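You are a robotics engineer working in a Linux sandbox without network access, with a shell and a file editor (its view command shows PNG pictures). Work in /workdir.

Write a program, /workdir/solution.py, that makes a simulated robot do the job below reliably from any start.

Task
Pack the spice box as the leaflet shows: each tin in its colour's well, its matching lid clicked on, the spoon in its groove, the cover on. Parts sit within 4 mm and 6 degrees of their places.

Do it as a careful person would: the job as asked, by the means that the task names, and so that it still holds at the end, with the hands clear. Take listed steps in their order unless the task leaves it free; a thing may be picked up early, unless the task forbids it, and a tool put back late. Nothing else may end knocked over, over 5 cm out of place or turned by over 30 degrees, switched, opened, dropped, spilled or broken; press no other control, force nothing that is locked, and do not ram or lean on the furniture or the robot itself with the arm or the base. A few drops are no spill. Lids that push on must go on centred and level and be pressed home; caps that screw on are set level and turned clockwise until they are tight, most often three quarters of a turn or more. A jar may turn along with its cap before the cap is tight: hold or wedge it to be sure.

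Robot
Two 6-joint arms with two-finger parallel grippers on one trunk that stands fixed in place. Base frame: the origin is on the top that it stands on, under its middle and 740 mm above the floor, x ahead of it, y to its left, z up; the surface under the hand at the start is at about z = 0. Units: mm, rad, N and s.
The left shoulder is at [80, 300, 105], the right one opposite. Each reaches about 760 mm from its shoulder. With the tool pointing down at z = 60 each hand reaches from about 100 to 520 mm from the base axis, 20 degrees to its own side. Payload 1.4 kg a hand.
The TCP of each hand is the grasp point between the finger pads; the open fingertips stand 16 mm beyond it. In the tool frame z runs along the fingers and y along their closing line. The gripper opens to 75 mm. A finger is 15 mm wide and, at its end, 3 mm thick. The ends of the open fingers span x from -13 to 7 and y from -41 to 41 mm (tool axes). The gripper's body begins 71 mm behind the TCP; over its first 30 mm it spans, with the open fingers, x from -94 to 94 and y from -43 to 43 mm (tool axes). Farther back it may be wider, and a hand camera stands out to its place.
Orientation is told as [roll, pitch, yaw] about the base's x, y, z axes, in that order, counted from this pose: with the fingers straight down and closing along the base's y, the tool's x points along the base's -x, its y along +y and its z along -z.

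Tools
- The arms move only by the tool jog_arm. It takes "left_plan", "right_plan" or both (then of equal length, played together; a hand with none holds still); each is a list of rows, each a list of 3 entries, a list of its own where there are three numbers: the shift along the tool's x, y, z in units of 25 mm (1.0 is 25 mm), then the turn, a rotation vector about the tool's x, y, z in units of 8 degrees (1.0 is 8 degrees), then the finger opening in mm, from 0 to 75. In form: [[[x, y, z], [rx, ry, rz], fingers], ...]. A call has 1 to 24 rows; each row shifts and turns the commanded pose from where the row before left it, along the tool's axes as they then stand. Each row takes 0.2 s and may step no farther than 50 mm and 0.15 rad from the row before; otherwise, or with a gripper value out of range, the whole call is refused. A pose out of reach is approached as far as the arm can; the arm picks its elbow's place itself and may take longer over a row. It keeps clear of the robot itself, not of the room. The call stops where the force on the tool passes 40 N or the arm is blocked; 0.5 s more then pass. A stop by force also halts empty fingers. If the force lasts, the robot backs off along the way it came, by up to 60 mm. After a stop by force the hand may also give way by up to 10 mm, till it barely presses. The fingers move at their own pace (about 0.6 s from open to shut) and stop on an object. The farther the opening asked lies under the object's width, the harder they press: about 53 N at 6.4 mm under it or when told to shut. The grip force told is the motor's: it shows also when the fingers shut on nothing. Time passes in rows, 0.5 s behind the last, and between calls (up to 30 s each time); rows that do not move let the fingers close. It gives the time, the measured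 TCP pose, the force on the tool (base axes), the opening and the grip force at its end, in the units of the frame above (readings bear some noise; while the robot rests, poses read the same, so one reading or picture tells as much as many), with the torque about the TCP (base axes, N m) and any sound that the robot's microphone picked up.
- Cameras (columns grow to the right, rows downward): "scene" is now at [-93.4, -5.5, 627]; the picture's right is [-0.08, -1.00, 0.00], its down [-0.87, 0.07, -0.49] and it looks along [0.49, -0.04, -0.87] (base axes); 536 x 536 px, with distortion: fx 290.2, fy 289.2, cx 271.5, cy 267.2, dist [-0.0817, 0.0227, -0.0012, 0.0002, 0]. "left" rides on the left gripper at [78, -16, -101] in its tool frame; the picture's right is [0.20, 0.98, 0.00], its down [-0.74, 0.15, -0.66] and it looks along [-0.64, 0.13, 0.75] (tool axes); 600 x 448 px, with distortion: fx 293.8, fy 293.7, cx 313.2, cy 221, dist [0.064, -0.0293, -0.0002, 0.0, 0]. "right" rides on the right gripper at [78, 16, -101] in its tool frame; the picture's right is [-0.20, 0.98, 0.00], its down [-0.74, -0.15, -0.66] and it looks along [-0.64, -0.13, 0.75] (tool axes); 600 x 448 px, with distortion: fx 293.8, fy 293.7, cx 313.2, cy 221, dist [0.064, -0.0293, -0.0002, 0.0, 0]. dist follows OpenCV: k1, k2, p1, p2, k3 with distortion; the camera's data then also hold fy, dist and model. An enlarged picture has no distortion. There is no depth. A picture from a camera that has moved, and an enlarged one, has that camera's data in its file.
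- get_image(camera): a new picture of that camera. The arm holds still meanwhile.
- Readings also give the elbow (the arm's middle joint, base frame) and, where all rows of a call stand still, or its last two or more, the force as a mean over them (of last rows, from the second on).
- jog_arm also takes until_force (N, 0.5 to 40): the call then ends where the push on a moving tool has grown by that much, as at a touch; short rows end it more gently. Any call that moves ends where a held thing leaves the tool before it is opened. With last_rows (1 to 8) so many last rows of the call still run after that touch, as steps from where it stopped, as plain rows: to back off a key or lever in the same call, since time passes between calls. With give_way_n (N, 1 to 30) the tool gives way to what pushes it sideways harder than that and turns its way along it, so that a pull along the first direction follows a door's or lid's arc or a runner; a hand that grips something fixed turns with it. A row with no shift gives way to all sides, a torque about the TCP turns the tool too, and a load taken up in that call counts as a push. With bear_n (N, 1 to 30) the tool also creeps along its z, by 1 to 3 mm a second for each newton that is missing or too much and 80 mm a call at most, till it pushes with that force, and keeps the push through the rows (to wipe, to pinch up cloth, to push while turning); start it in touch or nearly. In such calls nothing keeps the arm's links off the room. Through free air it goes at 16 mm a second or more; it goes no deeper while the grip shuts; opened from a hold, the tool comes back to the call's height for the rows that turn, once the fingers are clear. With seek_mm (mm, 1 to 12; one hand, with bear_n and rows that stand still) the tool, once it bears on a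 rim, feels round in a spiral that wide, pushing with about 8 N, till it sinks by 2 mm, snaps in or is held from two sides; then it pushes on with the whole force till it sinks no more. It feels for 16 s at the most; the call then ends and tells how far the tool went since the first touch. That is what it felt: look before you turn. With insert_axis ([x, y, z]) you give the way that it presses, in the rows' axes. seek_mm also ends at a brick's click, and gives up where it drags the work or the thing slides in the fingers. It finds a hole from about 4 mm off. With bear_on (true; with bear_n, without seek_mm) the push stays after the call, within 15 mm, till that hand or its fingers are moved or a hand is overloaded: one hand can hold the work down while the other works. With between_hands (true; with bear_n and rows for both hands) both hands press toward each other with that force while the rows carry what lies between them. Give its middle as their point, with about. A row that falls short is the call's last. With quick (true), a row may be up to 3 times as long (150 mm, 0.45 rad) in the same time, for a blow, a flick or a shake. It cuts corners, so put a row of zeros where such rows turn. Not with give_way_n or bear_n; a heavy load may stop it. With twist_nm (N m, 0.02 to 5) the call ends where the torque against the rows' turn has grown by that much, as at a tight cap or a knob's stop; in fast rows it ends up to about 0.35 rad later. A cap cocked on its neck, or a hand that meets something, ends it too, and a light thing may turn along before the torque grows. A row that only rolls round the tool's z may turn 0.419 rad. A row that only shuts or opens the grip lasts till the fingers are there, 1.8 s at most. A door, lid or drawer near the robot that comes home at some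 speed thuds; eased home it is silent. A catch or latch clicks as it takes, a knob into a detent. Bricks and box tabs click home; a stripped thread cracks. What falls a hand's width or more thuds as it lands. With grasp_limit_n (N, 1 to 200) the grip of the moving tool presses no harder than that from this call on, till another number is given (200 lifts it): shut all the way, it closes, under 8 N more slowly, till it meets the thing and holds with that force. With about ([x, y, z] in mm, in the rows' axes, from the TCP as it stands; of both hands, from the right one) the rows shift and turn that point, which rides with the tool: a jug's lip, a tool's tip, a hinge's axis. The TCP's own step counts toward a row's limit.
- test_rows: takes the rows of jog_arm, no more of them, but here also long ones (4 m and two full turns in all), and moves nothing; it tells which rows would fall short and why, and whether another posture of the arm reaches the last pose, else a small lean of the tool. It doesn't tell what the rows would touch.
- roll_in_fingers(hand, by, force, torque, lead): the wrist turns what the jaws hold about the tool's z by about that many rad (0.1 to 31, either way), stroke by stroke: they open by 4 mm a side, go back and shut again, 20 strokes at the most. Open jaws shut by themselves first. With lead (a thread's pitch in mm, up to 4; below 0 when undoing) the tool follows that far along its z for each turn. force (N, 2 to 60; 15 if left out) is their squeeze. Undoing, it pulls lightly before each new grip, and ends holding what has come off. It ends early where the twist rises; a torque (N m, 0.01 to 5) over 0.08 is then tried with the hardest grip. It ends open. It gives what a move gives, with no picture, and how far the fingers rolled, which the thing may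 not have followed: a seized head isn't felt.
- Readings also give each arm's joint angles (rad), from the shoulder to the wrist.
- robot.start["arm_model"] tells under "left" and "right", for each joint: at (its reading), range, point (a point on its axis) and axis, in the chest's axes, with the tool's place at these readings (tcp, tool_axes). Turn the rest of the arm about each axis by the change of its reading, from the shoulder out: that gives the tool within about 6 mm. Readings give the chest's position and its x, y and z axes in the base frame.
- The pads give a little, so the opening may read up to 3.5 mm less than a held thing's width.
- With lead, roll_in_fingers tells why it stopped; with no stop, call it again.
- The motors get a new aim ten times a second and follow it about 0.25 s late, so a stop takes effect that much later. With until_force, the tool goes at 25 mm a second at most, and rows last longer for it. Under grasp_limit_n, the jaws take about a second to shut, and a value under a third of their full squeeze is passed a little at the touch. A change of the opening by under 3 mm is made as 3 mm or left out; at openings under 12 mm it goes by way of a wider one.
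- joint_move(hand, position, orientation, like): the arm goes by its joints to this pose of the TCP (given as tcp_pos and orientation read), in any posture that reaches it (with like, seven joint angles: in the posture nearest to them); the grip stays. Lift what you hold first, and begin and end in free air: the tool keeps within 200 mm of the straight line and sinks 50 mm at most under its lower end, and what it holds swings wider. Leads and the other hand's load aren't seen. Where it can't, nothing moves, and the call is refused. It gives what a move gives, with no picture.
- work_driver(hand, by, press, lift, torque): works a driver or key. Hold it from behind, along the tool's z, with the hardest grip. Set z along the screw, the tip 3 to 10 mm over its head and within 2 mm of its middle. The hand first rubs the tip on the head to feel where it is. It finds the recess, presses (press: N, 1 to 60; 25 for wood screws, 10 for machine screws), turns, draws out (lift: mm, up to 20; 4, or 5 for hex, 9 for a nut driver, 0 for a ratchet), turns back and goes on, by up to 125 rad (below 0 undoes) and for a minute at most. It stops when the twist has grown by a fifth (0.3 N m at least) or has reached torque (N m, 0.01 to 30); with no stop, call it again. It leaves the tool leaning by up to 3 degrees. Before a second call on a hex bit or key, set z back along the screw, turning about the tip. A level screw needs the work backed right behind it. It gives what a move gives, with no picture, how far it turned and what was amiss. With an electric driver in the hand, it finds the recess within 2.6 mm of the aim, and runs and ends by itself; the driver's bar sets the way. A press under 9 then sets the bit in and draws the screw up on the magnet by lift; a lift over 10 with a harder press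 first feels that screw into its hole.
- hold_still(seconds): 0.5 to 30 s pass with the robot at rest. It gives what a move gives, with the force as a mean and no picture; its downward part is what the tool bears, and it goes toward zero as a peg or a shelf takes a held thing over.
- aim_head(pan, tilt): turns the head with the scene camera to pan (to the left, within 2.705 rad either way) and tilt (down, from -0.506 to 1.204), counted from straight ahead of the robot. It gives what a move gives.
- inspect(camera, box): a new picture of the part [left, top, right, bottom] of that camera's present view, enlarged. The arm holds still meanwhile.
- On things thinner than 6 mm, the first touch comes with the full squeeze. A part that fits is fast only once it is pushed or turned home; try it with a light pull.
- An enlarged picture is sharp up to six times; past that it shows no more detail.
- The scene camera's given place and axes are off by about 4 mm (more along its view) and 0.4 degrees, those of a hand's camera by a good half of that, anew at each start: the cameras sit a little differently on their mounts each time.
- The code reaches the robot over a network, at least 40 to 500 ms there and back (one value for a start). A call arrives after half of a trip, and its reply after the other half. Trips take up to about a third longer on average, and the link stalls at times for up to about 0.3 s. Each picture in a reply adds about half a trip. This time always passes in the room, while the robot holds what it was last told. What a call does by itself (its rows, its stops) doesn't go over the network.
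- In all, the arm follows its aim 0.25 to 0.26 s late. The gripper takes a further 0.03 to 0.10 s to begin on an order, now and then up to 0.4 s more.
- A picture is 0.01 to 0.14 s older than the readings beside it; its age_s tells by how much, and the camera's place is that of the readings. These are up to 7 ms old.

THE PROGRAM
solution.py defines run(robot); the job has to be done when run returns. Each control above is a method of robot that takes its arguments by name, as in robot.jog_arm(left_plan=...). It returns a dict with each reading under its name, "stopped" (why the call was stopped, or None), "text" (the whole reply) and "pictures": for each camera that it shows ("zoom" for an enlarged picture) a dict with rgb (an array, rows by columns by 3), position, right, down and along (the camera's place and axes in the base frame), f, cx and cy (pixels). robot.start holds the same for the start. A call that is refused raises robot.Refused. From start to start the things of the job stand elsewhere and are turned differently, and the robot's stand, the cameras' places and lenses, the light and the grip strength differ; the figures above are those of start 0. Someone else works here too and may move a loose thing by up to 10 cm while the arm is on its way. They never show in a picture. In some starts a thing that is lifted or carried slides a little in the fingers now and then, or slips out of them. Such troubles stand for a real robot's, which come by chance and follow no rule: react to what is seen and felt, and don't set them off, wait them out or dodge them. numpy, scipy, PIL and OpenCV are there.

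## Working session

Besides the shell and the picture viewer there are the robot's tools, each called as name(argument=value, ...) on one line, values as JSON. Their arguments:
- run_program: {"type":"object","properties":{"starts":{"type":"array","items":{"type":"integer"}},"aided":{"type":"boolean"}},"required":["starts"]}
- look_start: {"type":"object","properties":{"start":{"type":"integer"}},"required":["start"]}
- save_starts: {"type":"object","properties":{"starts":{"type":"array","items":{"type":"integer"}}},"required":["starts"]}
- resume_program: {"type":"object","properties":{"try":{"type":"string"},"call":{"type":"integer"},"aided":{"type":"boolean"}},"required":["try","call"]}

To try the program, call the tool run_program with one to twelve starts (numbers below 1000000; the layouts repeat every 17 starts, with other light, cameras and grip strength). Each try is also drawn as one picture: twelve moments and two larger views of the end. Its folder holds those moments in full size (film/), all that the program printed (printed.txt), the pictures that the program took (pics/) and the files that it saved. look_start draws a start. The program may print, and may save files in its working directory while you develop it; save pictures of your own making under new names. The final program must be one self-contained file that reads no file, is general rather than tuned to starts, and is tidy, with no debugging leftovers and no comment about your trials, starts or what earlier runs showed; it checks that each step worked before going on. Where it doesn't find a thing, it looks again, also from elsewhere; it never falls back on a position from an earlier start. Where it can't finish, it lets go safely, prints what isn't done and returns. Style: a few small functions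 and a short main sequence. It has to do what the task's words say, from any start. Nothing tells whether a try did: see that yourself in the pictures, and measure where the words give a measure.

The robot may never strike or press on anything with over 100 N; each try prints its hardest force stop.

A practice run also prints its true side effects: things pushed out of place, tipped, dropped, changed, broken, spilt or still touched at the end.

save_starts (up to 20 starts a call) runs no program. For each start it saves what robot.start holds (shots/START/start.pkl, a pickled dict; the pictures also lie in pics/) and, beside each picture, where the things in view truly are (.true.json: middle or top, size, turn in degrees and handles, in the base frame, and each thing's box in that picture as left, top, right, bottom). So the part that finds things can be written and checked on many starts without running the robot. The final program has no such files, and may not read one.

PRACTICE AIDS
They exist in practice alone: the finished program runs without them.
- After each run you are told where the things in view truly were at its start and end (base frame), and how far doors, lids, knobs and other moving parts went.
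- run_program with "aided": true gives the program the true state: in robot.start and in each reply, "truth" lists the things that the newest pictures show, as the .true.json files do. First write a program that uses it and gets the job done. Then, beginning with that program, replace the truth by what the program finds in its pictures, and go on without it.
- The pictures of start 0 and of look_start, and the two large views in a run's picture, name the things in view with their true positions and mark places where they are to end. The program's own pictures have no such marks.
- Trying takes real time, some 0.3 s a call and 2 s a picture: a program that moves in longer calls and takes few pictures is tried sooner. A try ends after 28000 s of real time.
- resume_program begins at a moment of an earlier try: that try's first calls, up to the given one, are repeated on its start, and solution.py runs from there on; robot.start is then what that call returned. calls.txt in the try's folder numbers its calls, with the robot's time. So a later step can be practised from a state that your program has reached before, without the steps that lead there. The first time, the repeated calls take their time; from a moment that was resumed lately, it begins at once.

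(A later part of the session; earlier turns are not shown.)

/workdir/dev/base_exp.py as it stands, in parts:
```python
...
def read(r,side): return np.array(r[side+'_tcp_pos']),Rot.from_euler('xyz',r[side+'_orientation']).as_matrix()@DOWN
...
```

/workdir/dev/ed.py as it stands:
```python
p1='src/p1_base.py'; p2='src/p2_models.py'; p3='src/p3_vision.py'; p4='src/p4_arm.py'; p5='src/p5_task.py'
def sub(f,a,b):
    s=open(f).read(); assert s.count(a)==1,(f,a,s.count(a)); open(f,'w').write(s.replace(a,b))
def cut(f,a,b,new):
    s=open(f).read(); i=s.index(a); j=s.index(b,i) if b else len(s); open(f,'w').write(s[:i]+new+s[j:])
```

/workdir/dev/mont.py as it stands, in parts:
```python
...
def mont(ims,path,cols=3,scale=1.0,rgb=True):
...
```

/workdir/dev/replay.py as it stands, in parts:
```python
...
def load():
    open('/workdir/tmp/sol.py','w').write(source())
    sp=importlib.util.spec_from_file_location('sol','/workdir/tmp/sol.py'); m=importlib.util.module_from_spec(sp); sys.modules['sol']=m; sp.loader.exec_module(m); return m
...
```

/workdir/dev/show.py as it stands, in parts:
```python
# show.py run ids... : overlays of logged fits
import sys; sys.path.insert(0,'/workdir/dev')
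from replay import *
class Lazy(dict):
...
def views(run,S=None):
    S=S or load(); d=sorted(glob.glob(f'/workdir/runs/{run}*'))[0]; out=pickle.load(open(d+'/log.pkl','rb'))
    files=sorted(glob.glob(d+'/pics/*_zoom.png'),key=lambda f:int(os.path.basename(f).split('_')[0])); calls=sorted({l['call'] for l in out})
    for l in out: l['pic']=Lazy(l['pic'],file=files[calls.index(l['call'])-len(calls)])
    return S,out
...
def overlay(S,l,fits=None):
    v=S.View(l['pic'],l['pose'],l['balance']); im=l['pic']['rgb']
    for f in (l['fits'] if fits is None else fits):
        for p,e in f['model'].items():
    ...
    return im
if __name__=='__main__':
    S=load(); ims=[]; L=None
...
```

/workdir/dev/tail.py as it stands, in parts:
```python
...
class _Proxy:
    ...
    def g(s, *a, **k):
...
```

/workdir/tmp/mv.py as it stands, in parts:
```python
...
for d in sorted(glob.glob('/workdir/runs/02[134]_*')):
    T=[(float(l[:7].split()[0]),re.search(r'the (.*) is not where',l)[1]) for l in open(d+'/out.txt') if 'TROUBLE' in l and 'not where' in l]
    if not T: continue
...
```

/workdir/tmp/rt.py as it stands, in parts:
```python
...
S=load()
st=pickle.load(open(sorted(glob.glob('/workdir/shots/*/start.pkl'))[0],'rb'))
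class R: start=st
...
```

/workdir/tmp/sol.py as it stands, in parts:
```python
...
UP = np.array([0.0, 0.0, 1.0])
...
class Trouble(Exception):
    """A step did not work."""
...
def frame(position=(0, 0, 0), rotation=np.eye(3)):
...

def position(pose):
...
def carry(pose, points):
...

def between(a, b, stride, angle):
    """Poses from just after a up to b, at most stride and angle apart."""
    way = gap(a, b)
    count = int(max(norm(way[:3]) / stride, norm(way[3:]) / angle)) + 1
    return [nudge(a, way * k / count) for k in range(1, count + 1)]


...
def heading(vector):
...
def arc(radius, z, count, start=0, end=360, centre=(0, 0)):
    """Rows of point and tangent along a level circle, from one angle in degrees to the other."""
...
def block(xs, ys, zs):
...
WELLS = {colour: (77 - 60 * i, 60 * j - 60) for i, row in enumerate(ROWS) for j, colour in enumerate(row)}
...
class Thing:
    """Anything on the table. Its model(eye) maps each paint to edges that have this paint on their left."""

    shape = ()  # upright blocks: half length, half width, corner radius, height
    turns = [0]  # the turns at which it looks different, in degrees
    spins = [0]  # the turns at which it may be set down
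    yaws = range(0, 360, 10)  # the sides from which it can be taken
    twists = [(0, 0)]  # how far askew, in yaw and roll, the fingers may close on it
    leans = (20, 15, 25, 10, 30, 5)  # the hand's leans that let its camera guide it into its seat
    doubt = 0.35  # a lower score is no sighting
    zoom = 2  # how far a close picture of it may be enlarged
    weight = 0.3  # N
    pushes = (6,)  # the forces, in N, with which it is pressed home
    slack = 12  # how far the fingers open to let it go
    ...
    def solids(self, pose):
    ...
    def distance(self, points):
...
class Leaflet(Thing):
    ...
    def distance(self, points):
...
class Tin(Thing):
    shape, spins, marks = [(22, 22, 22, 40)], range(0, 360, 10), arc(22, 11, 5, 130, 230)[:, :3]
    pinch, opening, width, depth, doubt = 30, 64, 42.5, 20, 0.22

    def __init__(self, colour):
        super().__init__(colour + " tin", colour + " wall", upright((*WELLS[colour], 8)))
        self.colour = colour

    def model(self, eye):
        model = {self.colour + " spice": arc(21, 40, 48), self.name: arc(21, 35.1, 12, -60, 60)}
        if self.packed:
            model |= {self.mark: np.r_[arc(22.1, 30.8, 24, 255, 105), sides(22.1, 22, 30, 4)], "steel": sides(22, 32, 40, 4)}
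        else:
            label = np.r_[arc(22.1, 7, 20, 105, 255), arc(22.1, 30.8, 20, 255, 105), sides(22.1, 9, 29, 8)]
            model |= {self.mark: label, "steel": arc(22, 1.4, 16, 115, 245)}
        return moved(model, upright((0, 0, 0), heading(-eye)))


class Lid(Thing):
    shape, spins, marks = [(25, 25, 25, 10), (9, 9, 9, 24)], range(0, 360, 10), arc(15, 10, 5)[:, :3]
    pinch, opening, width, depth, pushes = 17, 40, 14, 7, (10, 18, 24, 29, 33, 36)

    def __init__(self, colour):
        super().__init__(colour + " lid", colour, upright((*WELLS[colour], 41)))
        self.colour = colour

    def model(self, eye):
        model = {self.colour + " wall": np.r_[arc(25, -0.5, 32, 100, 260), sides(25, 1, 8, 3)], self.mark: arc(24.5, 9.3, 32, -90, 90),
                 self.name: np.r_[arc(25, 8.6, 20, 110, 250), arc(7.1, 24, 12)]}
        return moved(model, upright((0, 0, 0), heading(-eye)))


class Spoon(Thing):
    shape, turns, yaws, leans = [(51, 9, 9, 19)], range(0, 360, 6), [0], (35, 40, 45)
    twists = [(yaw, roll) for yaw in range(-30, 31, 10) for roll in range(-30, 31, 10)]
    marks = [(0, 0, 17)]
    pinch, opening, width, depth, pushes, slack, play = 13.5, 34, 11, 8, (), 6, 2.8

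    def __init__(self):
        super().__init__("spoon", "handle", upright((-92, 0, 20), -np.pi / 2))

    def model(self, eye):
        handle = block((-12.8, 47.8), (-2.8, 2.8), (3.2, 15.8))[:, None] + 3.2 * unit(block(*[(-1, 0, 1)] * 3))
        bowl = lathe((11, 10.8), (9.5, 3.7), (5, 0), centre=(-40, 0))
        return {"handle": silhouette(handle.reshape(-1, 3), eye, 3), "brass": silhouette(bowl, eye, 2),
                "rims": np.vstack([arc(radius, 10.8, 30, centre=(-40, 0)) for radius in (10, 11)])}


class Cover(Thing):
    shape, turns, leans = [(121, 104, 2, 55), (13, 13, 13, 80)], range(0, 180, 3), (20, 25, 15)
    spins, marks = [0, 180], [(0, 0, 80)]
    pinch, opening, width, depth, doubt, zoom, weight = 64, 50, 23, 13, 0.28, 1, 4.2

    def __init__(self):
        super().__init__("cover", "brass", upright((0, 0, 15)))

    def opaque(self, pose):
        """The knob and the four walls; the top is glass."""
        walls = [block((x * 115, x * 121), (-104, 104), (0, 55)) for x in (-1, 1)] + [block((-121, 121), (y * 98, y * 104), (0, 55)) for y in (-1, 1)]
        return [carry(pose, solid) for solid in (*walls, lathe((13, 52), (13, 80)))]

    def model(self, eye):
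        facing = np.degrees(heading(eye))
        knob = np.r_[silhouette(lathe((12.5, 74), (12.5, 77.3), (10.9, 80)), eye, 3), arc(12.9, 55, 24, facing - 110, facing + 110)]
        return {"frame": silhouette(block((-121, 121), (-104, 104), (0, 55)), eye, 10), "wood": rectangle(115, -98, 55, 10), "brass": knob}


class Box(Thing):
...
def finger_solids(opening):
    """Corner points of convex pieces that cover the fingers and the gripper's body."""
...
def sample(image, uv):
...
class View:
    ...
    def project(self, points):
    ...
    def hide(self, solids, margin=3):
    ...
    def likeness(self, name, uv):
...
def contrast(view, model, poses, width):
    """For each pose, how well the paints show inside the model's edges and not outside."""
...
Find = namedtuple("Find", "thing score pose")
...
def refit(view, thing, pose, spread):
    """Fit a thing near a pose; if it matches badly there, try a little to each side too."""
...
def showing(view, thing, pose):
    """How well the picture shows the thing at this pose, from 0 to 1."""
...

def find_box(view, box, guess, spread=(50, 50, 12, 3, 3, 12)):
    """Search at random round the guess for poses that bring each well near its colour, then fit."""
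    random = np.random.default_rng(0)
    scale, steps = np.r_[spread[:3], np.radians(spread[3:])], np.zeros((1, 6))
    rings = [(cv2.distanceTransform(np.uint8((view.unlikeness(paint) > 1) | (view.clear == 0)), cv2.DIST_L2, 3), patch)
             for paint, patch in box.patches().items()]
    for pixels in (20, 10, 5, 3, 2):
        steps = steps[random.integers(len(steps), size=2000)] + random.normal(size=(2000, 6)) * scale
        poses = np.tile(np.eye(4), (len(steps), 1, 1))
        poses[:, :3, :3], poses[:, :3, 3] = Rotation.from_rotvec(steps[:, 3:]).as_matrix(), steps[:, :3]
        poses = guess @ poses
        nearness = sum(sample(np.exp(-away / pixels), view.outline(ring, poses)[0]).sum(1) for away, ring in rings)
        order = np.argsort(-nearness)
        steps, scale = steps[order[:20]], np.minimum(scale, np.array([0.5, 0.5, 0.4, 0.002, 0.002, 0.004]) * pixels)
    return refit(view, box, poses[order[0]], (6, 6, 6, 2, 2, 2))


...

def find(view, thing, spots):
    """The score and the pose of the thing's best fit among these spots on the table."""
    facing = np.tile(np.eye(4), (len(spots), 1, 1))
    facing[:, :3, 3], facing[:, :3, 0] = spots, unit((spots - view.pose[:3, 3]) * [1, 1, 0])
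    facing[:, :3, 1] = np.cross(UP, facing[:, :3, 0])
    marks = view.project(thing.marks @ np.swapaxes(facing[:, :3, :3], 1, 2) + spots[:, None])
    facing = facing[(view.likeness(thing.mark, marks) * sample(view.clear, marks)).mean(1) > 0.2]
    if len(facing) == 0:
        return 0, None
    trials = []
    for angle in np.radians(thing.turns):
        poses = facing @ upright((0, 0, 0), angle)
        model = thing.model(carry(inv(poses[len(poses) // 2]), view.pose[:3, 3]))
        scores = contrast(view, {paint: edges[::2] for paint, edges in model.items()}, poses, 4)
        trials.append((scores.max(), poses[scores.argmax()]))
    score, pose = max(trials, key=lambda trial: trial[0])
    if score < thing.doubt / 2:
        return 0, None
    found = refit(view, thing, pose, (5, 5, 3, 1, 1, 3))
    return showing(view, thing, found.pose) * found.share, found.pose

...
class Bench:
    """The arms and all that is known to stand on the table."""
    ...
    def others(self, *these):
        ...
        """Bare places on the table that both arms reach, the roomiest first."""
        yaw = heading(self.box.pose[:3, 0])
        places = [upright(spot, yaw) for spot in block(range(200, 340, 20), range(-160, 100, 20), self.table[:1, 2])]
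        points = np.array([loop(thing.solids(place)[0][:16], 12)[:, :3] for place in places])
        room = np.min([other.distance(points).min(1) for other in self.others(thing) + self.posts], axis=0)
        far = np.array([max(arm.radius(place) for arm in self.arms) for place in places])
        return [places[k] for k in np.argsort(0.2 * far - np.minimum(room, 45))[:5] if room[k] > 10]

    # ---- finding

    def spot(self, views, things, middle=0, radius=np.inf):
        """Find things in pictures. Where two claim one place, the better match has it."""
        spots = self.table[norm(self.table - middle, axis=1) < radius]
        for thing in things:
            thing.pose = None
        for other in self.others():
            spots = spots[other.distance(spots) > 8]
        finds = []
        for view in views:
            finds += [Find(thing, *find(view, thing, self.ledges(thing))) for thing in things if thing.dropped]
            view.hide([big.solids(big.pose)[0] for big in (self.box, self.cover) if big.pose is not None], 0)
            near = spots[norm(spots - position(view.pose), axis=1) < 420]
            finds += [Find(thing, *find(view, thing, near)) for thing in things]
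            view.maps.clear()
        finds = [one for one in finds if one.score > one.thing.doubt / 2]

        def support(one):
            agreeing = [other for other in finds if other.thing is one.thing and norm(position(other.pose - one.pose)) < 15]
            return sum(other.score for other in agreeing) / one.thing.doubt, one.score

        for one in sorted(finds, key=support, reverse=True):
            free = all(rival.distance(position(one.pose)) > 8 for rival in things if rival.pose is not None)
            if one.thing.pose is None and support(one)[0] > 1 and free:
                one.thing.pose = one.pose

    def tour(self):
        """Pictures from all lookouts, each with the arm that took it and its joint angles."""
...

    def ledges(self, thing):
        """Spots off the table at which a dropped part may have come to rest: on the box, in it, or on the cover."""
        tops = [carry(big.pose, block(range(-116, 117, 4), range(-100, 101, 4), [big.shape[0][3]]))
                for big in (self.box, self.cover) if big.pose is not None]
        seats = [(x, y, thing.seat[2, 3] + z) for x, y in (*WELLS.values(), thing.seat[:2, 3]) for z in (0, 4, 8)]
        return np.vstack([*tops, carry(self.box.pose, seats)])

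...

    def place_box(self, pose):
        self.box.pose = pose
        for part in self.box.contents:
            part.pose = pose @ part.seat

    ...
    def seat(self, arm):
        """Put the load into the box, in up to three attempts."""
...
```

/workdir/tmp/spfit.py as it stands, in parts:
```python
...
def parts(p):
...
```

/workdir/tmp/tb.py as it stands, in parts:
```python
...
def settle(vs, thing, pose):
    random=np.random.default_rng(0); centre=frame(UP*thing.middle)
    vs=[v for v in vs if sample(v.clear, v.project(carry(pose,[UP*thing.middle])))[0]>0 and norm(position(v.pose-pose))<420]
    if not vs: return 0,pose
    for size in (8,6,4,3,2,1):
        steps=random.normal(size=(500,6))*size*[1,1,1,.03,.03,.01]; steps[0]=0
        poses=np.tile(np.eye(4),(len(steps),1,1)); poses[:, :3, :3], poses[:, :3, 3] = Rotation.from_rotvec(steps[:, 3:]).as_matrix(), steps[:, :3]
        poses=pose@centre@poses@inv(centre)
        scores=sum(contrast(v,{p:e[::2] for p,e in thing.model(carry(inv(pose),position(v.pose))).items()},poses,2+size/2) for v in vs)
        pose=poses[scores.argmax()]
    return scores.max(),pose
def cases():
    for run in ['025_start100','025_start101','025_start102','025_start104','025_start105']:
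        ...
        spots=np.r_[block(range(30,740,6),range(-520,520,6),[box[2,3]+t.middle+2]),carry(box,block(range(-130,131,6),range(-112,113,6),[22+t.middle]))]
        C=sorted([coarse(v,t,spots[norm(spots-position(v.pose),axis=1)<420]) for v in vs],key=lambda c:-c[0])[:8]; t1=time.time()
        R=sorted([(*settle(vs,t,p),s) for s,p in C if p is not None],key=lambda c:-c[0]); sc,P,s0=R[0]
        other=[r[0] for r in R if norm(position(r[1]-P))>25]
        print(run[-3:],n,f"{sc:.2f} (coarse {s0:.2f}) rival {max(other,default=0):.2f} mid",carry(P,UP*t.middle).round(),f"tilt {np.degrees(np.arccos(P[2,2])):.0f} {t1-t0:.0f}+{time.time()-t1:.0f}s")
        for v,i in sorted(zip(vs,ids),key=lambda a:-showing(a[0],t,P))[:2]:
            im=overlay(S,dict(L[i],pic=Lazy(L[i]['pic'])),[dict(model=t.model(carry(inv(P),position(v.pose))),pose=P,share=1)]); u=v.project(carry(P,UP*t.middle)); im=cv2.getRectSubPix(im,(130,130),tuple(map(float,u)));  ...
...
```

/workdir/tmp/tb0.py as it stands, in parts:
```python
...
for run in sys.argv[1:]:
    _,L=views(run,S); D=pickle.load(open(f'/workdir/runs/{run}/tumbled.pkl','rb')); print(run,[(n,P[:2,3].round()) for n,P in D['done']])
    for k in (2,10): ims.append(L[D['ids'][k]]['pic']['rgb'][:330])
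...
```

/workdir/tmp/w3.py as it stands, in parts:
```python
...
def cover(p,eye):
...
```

View /workdir/tmp/a.png

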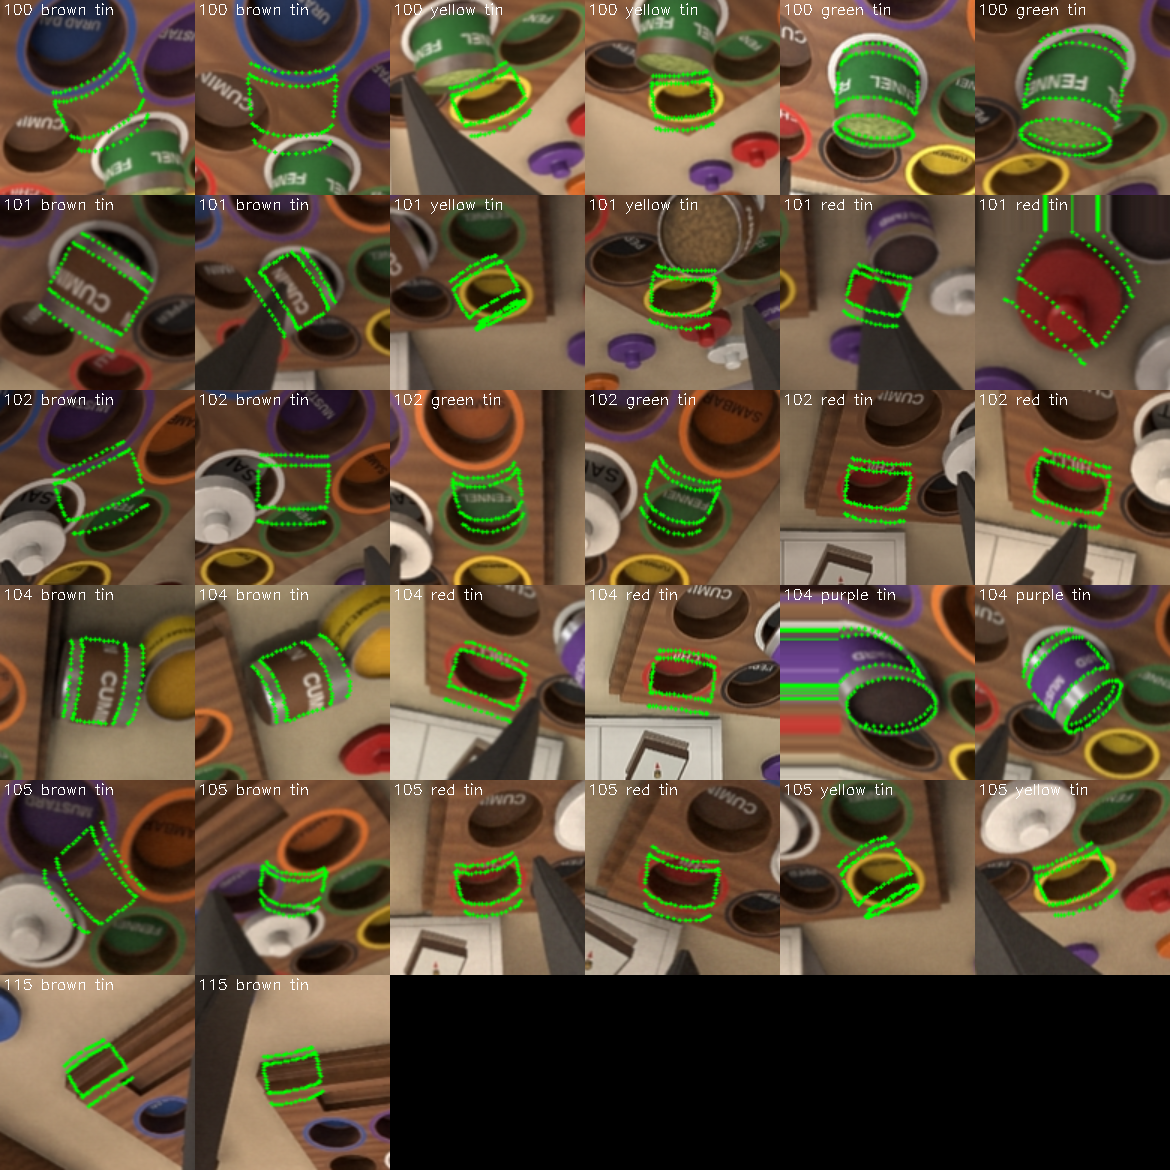

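```bash
cd /workdir; python - <<'E'
s=open('tmp/tb.py').read()
s=s.replace('''    return scores.max(),pose
''','''    return scores.max()/(len(vs)+1),pose
''')
s=s.replace('''        C=sorted([''','''        B=Box(); B.pose=box; CV=Cover(); CV.pose=L[0]['found']['cover']
        spots=spots[B.distance(spots)>t.middle*.6]
        C=sorted([''').replace("key=lambda c:-c[0])[:8]","key=lambda c:-c[0])[:19]")
s=s.replace("sc,P,s0=R[0]","R=[r for r in R if B.distance(carry(r[1],UP*t.middle))>t.middle*.35] or R; sc,P,s0=R[0]")
s=s.replace('''for v,i in sorted(zip(vs,ids),key=lambda a:-showing(a[0],t,P))[:2]:''','''for v,i in sorted(zip(vs,ids),key=lambda a:-showing(a[0],t,P))[:1]:''')
open('tmp/tb.py','w').write(s)
E
time python tmp/tb.py tin 100 101 102 104 105 115
```

```text
100 brown tin 0.43 (coarse 0.53) rival 0.26 mid [306. 263.  23.] tilt 91 3+2s
100 yellow tin 0.30 (coarse 0.57) rival 0.16 mid [215. 158.  25.] tilt 92 2+2s
100 green tin 0.52 (coarse 0.49) rival 0.28 mid [403.  93.  37.] tilt 25 1+2s
101 brown tin 0.40 (coarse 0.46) rival 0.27 mid [420. 106.  38.] tilt 53 4+2s
101 yellow tin 0.15 (coarse 0.33) rival 0.15 mid [342. 273.  19.] tilt 85 2+2s
101 red tin 0.20 (coarse 0.48) rival 0.19 mid [502. 261.  16.] tilt 56 1+1s
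102 brown tin 0.28 (coarse 0.52) rival 0.27 mid [139. 524.  47.] tilt 88 3+2s
102 green tin 0.31 (coarse 0.48) rival 0.15 mid [117. -90.  -8.] tilt 126 1+2s
102 red tin 0.26 (coarse 0.37) rival 0.21 mid [243. 244.  19.] tilt 87 2+2s
104 brown tin 0.38 (coarse 0.59) rival 0.32 mid [377. 224.  19.] tilt 87 4+2s
104 red tin 0.27 (coarse 0.37) rival 0.22 mid [507. 252.   7.] tilt 140 2+2s
104 purple tin 0.35 (coarse 0.50) rival 0.13 mid [417.  88.  36.] tilt 49 1+2s
105 brown tin 0.19 (coarse 0.45) rival 0.19 mid [ 462. -382.   15.] tilt 59 3+2s
105 red tin 0.36 (coarse 0.39) rival 0.22 mid [218.  59.  22.] tilt 92 2+1s
105 yellow tin 0.18 (coarse 0.27) rival 0.13 mid [385. 280.  20.] tilt 81 2+2s
115 brown tin 0.34 (coarse 0.51) rival 0.29 mid [441. 207.  34.] tilt 35 4+2s
real	1m5.870s
user	1m4.610s
sys	0m0.284s
```

View /workdir/tmp/a.png

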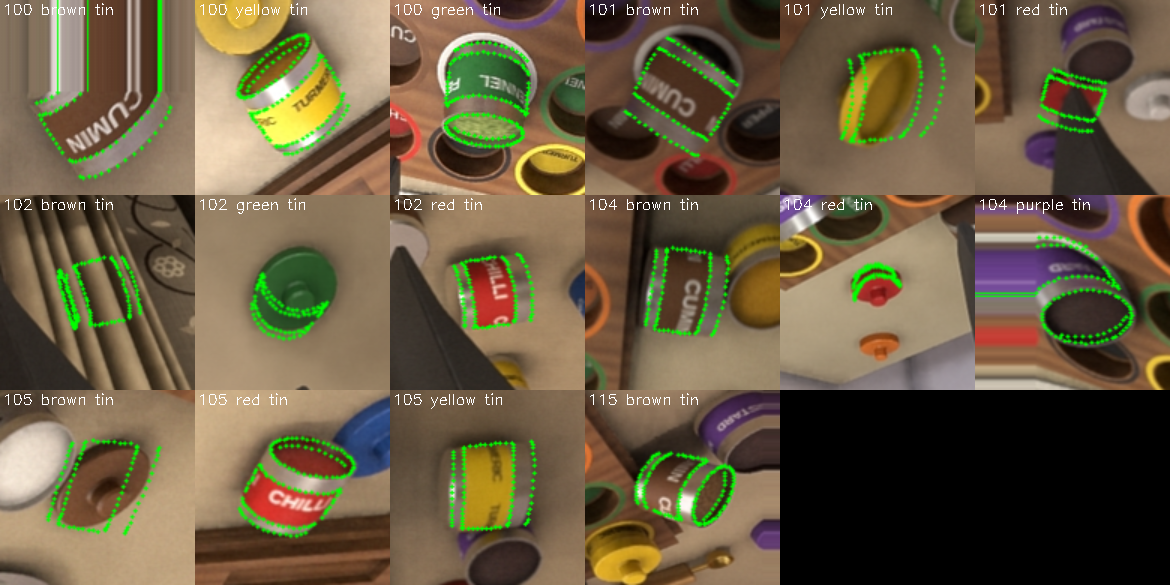

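```bash
cd /workdir; cat > tmp/e6.py <<'E'
import sys; sys.path.insert(0,'dev')
from ed import *
# geometry
sub(p1,'''def between(a, b''','''def nudges(steps):
    """The poses that rows of shift and rotation vector stand for."""
    poses = np.tile(np.eye(4), (len(steps), 1, 1))
    poses[:, :3, :3], poses[:, :3, 3] = Rotation.from_rotvec(steps[:, 3:]).as_matrix(), steps[:, :3]
    return poses


def tipped(point, yaw, roll):
    """A roll and then a yaw about a point; angles in degrees."""
    return frame(point, Rotation.from_euler("xz", [roll, yaw], degrees=True).as_matrix()) @ frame(-point)


def between(a, b''')
sub(p3,'''        poses = np.tile(np.eye(4), (len(steps), 1, 1))
        poses[:, :3, :3], poses[:, :3, 3] = Rotation.from_rotvec(steps[:, 3:]).as_matrix(), steps[:, :3]
        poses = guess @ poses
''','''        poses = guess @ nudges(steps)
''')
# models
sub(p2,'''    turns = [0]  # the turns at which it looks different, in degrees
''','''    middle = 0  # the height of its middle
    turns = [(0, 0)]  # the yaws and rolls, in degrees, at which it looks different as it stands
    tumbles = []  # and as it may lie after a fall
''')
sub(p2,'''    pinch, opening, width, depth, doubt = 30, 64, 42.5, 20, 0.22
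''','''    middle, tumbles = 20, list(product(range(0, 360, 20), (25, 50, 75, 90)))
    pinch, opening, width, depth, doubt = 30, 64, 42.5, 20, 0.22
''')
sub(p2,'''        model = {self.colour + " spice": arc(21, 40, 48), self.name: arc(21, 35.1, 12, -60, 60)}
''','''        model = {self.name: arc(22, 40, 16, 105, 255)}
        if eye[2] > 55:
            model = {self.colour + " spice": arc(21, 40, 48), self.name: arc(21, 35.1, 12, -60, 60)}
''')
sub(p2,'''    pinch, opening, width, depth, pushes = 17,''','''    middle, tumbles = 8, list(product(range(0, 360, 30), (20, 45)))
    pinch, opening, width, depth, pushes = 17,''')
sub(p2,'''    shape, turns, yaws, leans = [(51, 9, 9, 19)], range(0, 360, 6), [0], (35, 40, 45)
''','''    shape, turns, yaws, leans = [(51, 9, 9, 19)], list(product(range(0, 360, 6), [0])), [0], (35, 40, 45)
    middle, tumbles = 9, list(product(range(0, 360, 8), (-90, 90)))
''')
sub(p2,'''range(0, 180, 3), (20, 25, 15)
    spins, marks = [0, 180], [(0, 0, 80)]''','''list(product(range(0, 180, 3), [0])), (20, 25, 15)
    middle, spins, marks = 28, [0, 180], [(0, 0, 80)]''')
# vision
cut(p3,'def find(view, thing, spots):',None,'''def find(view, thing, spots, turns):
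    """The thing's best fit among these spots to stand on and these turns."""
    spots = spots[norm(spots - position(view.pose), axis=1) < 420]
    facing = nudges(np.c_[spots, np.outer(heading((spots - position(view.pose)).T), UP)])
    marks = view.project(thing.marks @ np.swapaxes(facing[:, :3, :3], 1, 2) + spots[:, None])
    facing = facing[(view.likeness(thing.mark, marks) * sample(view.clear, marks)).mean(1) > 0.2]
    best = Find(thing, 0, None)
    for angles in turns if len(facing) else ():
        poses = facing @ tipped(UP * thing.middle, *angles)
        scores = glimpse(view, thing, poses[len(poses) // 2], poses, 4)
        if scores.max() > max(best.score, thing.doubt / 2):
            best = Find(thing, scores.max(), poses[scores.argmax()])
    if best.score == 0:
        return best
    found = refit(view, thing, best.pose, (5, 5, 3, 1, 1, 3))
    return Find(thing, showing(view, thing, found.pose) * found.share, found.pose)


def settle(views, thing, pose):
    """Search at random round a pose, at any tilt, for the one that all pictures together show best."""
    random, middle = np.random.default_rng(0), frame(UP * thing.middle)
    point = position(pose @ middle)
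    views = [view for view in views if sample(view.clear, view.project(point[None]))[0] and norm(point - position(view.pose)) < 420]
    for size in (8, 6, 4, 3, 2, 1):
        steps = np.r_[np.zeros((1, 6)), random.normal(size=(500, 6)) * size * [1, 1, 1, 0.03, 0.03, 0.01]]
        poses = pose @ middle @ nudges(steps) @ inv(middle)
        scores = sum(glimpse(view, thing, pose, poses, 2 + size / 2) for view in views) / (len(views) + 1)
        pose = poses[np.argmax(scores)]
    return Find(thing, np.max(scores), pose)
''')
sub(p3,'''def find_box(view''','''def glimpse(view, thing, typical, poses, width):
    """The same, but roughly and for many poses at which it looks as at a typical one."""
    model = thing.model(carry(inv(typical), position(view.pose)))
    return contrast(view, {paint: edges[::2] for paint, edges in model.items()}, poses, width)


def find_box(view''')
# task
cut(p5,'    def spot(self','        finds = [one for one','''    def spot(self, views, things, middle=0, radius=np.inf):
        """Find things that stand on the table. Where two claim one place, the better match has it."""
        for thing in things:
            thing.pose = None
        spots = self.vacant(self.table[norm(self.table - middle, axis=1) < radius], 0, 8)
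        finds = []
        for view in views:
            view.hide([big.solids(big.pose)[0] for big in (self.box, self.cover) if big.pose is not None], 0)
            finds += [find(view, thing, spots, thing.turns) for thing in things]
            view.maps.clear()
''')
sub(p5,'''    # ---- finding
''','''    # ---- finding

    def vacant(self, spots, height, room):
        """Those spots over which there is this much room at this height."""
        for other in self.others():
            spots = spots[other.distance(spots + UP * height) > room]
        return spots
''')
cut(p5,'    def ledges(self','    def place_box','''    def spot_dropped(self, views, thing):
        """Find a part that may have come to rest anywhere, at any tilt: also on the box, in it, or on the cover."""
        tops = [carry(big.pose, block(range(-130, 131, 4), range(-112, 113, 4), [big.shape[0][3] - 4]))
                for big in (self.box, self.cover) if big.pose is not None]
        spots = self.vacant(np.vstack([self.table, *tops]), thing.middle, thing.middle * 0.7 - 3)
        seats = carry(self.box.pose, [(x, y, thing.seat[2, 3] + z) for x, y in (*WELLS.values(), thing.seat[:2, 3]) for z in (0, 4, 8)])
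        finds = [find(view, thing, *choice) for view in views for choice in ((np.r_[spots, seats], thing.turns), (spots, thing.tumbles))]
        finds = [settle(views, thing, one.pose) for one in sorted(finds, key=lambda one: -one.score)[:16] if one.score > 0]
        if finds:
            thing.pose = max(finds, key=lambda one: one.score).pose

    def search(self, thing):
        views = [view for _, view, _ in self.tour()]
        if thing.dropped:
            self.spot_dropped(views, thing)
        else:
            self.spot(views, [thing])
        if thing.pose is None:
            raise Trouble(f"the {thing.name} is not to be seen")

''')
E
python tmp/e6.py; cat > tmp/tb.py <<'E'
import sys,re; sys.path.insert(0,'/workdir/dev')
from show import *
S=load(); globals().update({k:getattr(S,k) for k in dir(S) if not k.startswith('_') and k not in ('views','view','load','run')})
st=pickle.load(open(sorted(glob.glob('/workdir/shots/*/start.pkl'))[0],'rb'))
class R: start=st
def cases(which):
    if which=='tumbled':
        for run in ['025_start100','025_start101','025_start102','025_start104','025_start105']:
            D=pickle.load(open(f'/workdir/runs/{run}/tumbled.pkl','rb')); names=[str(n) for n,_ in D['done']]
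            for n in names: yield run,D['ids'],n,{k:(None if k in names else P) for k,P in D['poses'].items()},None
    else:
        for d in sorted(glob.glob('/workdir/runs/02[0-46-9]_*')):
            run=d.split('/')[-1]; O=open(d+'/out.txt').read().split('\n'); L=None
            for k,l in enumerate(O):
                m=re.search(r'TROUBLE the (.*) is not in the fingers',l)
                if not m: continue
                t0=float(l[:7].split()[0]); L=L or pickle.load(open(d+'/log.pkl','rb')); ids=[i for i,x in enumerate(L) if x['t']>t0 and x.get('who')=='tour'][:19]
                later=[f['pose'] for x in L[ids[-1]:] for f in x['fits'] if f['who']=='look_at' and f['name']==m[1] and f['share']>.8]
                yield run,ids,m[1],None,later[0] if later else None
def bench(run,ids,name,poses):
    _,L=views(run,S); B=Bench(R); B.box.pose=L[0]['box']; B.table=block(range(30,740,4),range(-520,520,4),[B.box.pose[2,3]])
    vs=[view(S,L[i]) for i in ids]
    for v,i in zip(vs,ids): v.clear[:]=1; v.hide(carry(L[i]['hand'],finger_solids(L[i]['width'])))
    k=[p.name for p in B.parts].index(name)
    for j,p in enumerate(B.parts):
        p.pose=poses[p.name] if poses else B.box.pose@p.seat if j<k else L[0]['found'][p.name]
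    t=B.parts[k]; t.pose=None; t.dropped=True
    return B,t,vs,L
if __name__=='__main__':
  ims=[]; got=[]; _s=S.settle; OUT={}
  def spy(*a): r=_s(*a); got.append(r); return r
  S.settle=spy
  for run,ids,n,poses,later in cases(sys.argv[1]):
    if not re.search(sys.argv[2],run+n): continue
    B,t,vs,L=bench(run,ids,n,poses); got.clear(); t0=time.time(); B.spot_dropped(vs,t); P=t.pose
    if P is None: print(run,n,'NONE'); continue
    sc=max(g.score for g in got); other=[g.score for g in got if norm(position(g.pose-P))>25]; OUT[run,n]=P
    print(run[:3],run[-3:],n,f"{sc:.2f} rival {max(other,default=0):.2f} mid",carry(P,UP*t.middle).round(),f"tilt {np.degrees(np.arccos(P[2,2])):.0f} {time.time()-t0:.0f}s",'' if later is None else f'err {norm(position(later-P)):.0f}',flush=True)
    v,i=max(zip(vs,ids),key=lambda a:showing(a[0],t,P))
    im=overlay(S,dict(L[i],pic=Lazy(L[i]['pic'])),[dict(model=t.model(carry(inv(P),position(v.pose))),pose=P,share=1)]); u=v.project(carry(P,UP*t.middle)); im=cv2.getRectSubPix(im,(130,130),tuple(map(float,u))); im=cv2.resize(im,(150,150)); cv2.putText(im,f"{run[-3:]} {n}",(2,14),0,.5,(255,255,255),1); ims.append(im)
  mont(ims,f'/workdir/tmp/{sys.argv[1]}.png',8,1); pickle.dump(OUT,open(f'/workdir/tmp/{sys.argv[1]}.pkl','wb'))
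E
(python tmp/tb.py slips . > tmp/slips.txt 2>&1 &) ; time python tmp/tb.py tumbled .
```

```text
025 100 brown tin 0.42 rival 0.28 mid [305. 263.  23.] tilt 91 26s 
025 100 yellow tin 0.28 rival 0.22 mid [211. 159.  34.] tilt 95 21s 
025 100 green tin 0.53 rival 0.00 mid [402.  92.  37.] tilt 24 8s 
025 100 black lid 0.49 rival 0.41 mid [251.  51.  24.] tilt 38 17s 
025 100 blue lid 0.39 rival 0.23 mid [395. -86.  24.] tilt 38 9s 
025 100 spoon 0.27 rival 0.26 mid [490. 112.  19.] tilt 136 57s 
025 101 brown tin 0.43 rival 0.19 mid [420. 107.  37.] tilt 53 30s 
025 101 yellow tin 0.25 rival 0.21 mid [243. 185.  19.] tilt 92 22s 
025 101 red tin 0.20 rival 0.20 mid [499. 255.  23.] tilt 106 15s 
025 101 black lid 0.36 rival 0.31 mid [276.  64.  24.] tilt 44 17s 
025 101 yellow lid 0.42 rival 0.38 mid [481. 170.  30.] tilt 3 9s 
025 101 spoon 0.36 rival 0.32 mid [239. -73.   7.] tilt 18 51s 
025 102 brown tin 0.25 rival 0.25 mid [ 261. -277.   36.] tilt 58 27s 
025 102 green tin 0.22 rival 0.18 mid [116. -92.  -8.] tilt 57 13s 
025 102 red tin 0.27 rival 0.23 mid [243. 242.  20.] tilt 92 12s 
025 102 white lid 0.55 rival 0.16 mid [416.  92.  27.] tilt 2 18s 
025 102 blue lid 0.65 rival 0.24 mid [253.  61.  15.] tilt 42 7s 
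025 102 spoon 0.37 rival 0.31 mid [ 253. -165.  -11.] tilt 4 41s 
025 104 brown tin 0.38 rival 0.25 mid [376. 224.  17.] tilt 90 29s 
025 104 red tin 0.27 rival 0.23 mid [467.  12.  24.] tilt 45 14s 
025 104 purple tin 0.36 rival 0.21 mid [418.  87.  35.] tilt 50 13s 
025 104 white lid 0.37 rival 0.30 mid [238. 166.  22.] tilt 4 14s 
025 104 blue lid 0.65 rival 0.29 mid [187.  68.  18.] tilt 42 8s 
025 104 spoon 0.39 rival 0.28 mid [ 247. -203.    6.] tilt 12 50s 
025 105 brown tin 0.19 rival 0.17 mid [409.  53.  26.] tilt 57 17s 
025 105 red tin 0.36 rival 0.20 mid [219.  59.  22.] tilt 92 9s 
025 105 yellow tin 0.20 rival 0.19 mid [385. 279.  19.] tilt 86 9s 
Still running in the background as job /tmp/bash_jobs.1000/71f905a7679e (pid 8889).
```

View /workdir/tmp/tumbled.png

```text
The path /workdir/tmp/tumbled.png does not exist. Please provide a valid path.
```

```bash
cd /workdir; tail -4 /tmp/bash_jobs.1000/71f905a7679e/stdout; cat tmp/slips.txt
```

```text
025 105 red tin 0.36 rival 0.20 mid [219.  59.  22.] tilt 92 9s 
025 105 yellow tin 0.20 rival 0.19 mid [385. 279.  19.] tilt 86 9s 
025 105 white lid 0.46 rival 0.21 mid [395. 105.  33.] tilt 7 10s 
025 105 spoon 0.41 rival 0.36 mid [ 222. -169.    6.] tilt 7 31s 
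020 102 yellow tin 0.56 rival 0.26 mid [361. 239.  13.] tilt 4 16s err 3
020 102 black lid 0.53 rival 0.43 mid [473. -53.  -0.] tilt 8 16s err 5
020 103 purple lid 0.50 rival 0.27 mid [695. 255.   3.] tilt 1 8s err 16
020 103 cover 0.37 rival 0.00 mid [ 260. -143.   29.] tilt 1 10s err 3
020 104 orange tin 0.51 rival 0.18 mid [237. -17.  19.] tilt 2 21s err 1
020 104 spoon 0.50 rival 0.20 mid [629. 274.   7.] tilt 76 44s 
020 105 black tin 0.36 rival 0.19 mid [213.  -4.  23.] tilt 4 20s err 3
020 105 brown tin 0.46 rival 0.21 mid [352. 334.  18.] tilt 3 30s err 2
021 102 orange tin 0.31 rival 0.25 mid [ 183. -372.   12.] tilt 2 22s err 24
021 107 orange tin 0.47 rival 0.19 mid [229. -51.  23.] tilt 3 20s err 64
022 111 red tin 0.33 rival 0.27 mid [466.  35.  24.] tilt 9 15s 
022 111 black tin 0.42 rival 0.17 mid [343. 139.  44.] tilt 3 15s err 3
022 111 red lid 0.37 rival 0.24 mid [465.  30.  28.] tilt 7 7s 
022 112 red tin 0.33 rival 0.22 mid [463.  73.  24.] tilt 8 13s 
022 112 black tin 0.42 rival 0.23 mid [330. 158.  45.] tilt 3 16s err 1
022 112 red lid 0.39 rival 0.22 mid [461.  74.  48.] tilt 10 5s err 5
022 112 black lid 0.39 rival 0.35 mid [ 303. -472.   -3.] tilt 46 13s err 572
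022 112 spoon 0.40 rival 0.29 mid [299. 129.  29.] tilt 3 40s err 3
023 111 red lid 0.38 rival 0.24 mid [458.  37.  39.] tilt 43 8s err 8
023 111 black lid 0.42 rival 0.38 mid [373.  80.  31.] tilt 3 15s err 3
023 111 spoon 0.37 rival 0.27 mid [303. 111.  29.] tilt 5 31s err 4
023 111 cover 0.37 rival 0.00 mid [396. 101.  39.] tilt 1 11s err 2
023 113 red lid 0.45 rival 0.20 mid [453.  37.  47.] tilt 10 7s err 5
023 113 black lid 0.39 rival 0.36 mid [358.  70.  31.] tilt 0 14s err 3
023 113 spoon 0.32 rival 0.22 mid [289.  97.  31.] tilt 37 39s err 10
023 113 cover 0.36 rival 0.00 mid [381.  97.  39.] tilt 2 11s err 3
024 114 red tin 0.44 rival 0.24 mid [442. 370.  14.] tilt 9 15s err 6
024 115 yellow lid 0.51 rival 0.39 mid [243. 157.  12.] tilt 3 11s err 8
024 115 brown tin 0.35 rival 0.29 mid [442. 206.  33.] tilt 35 24s 
```

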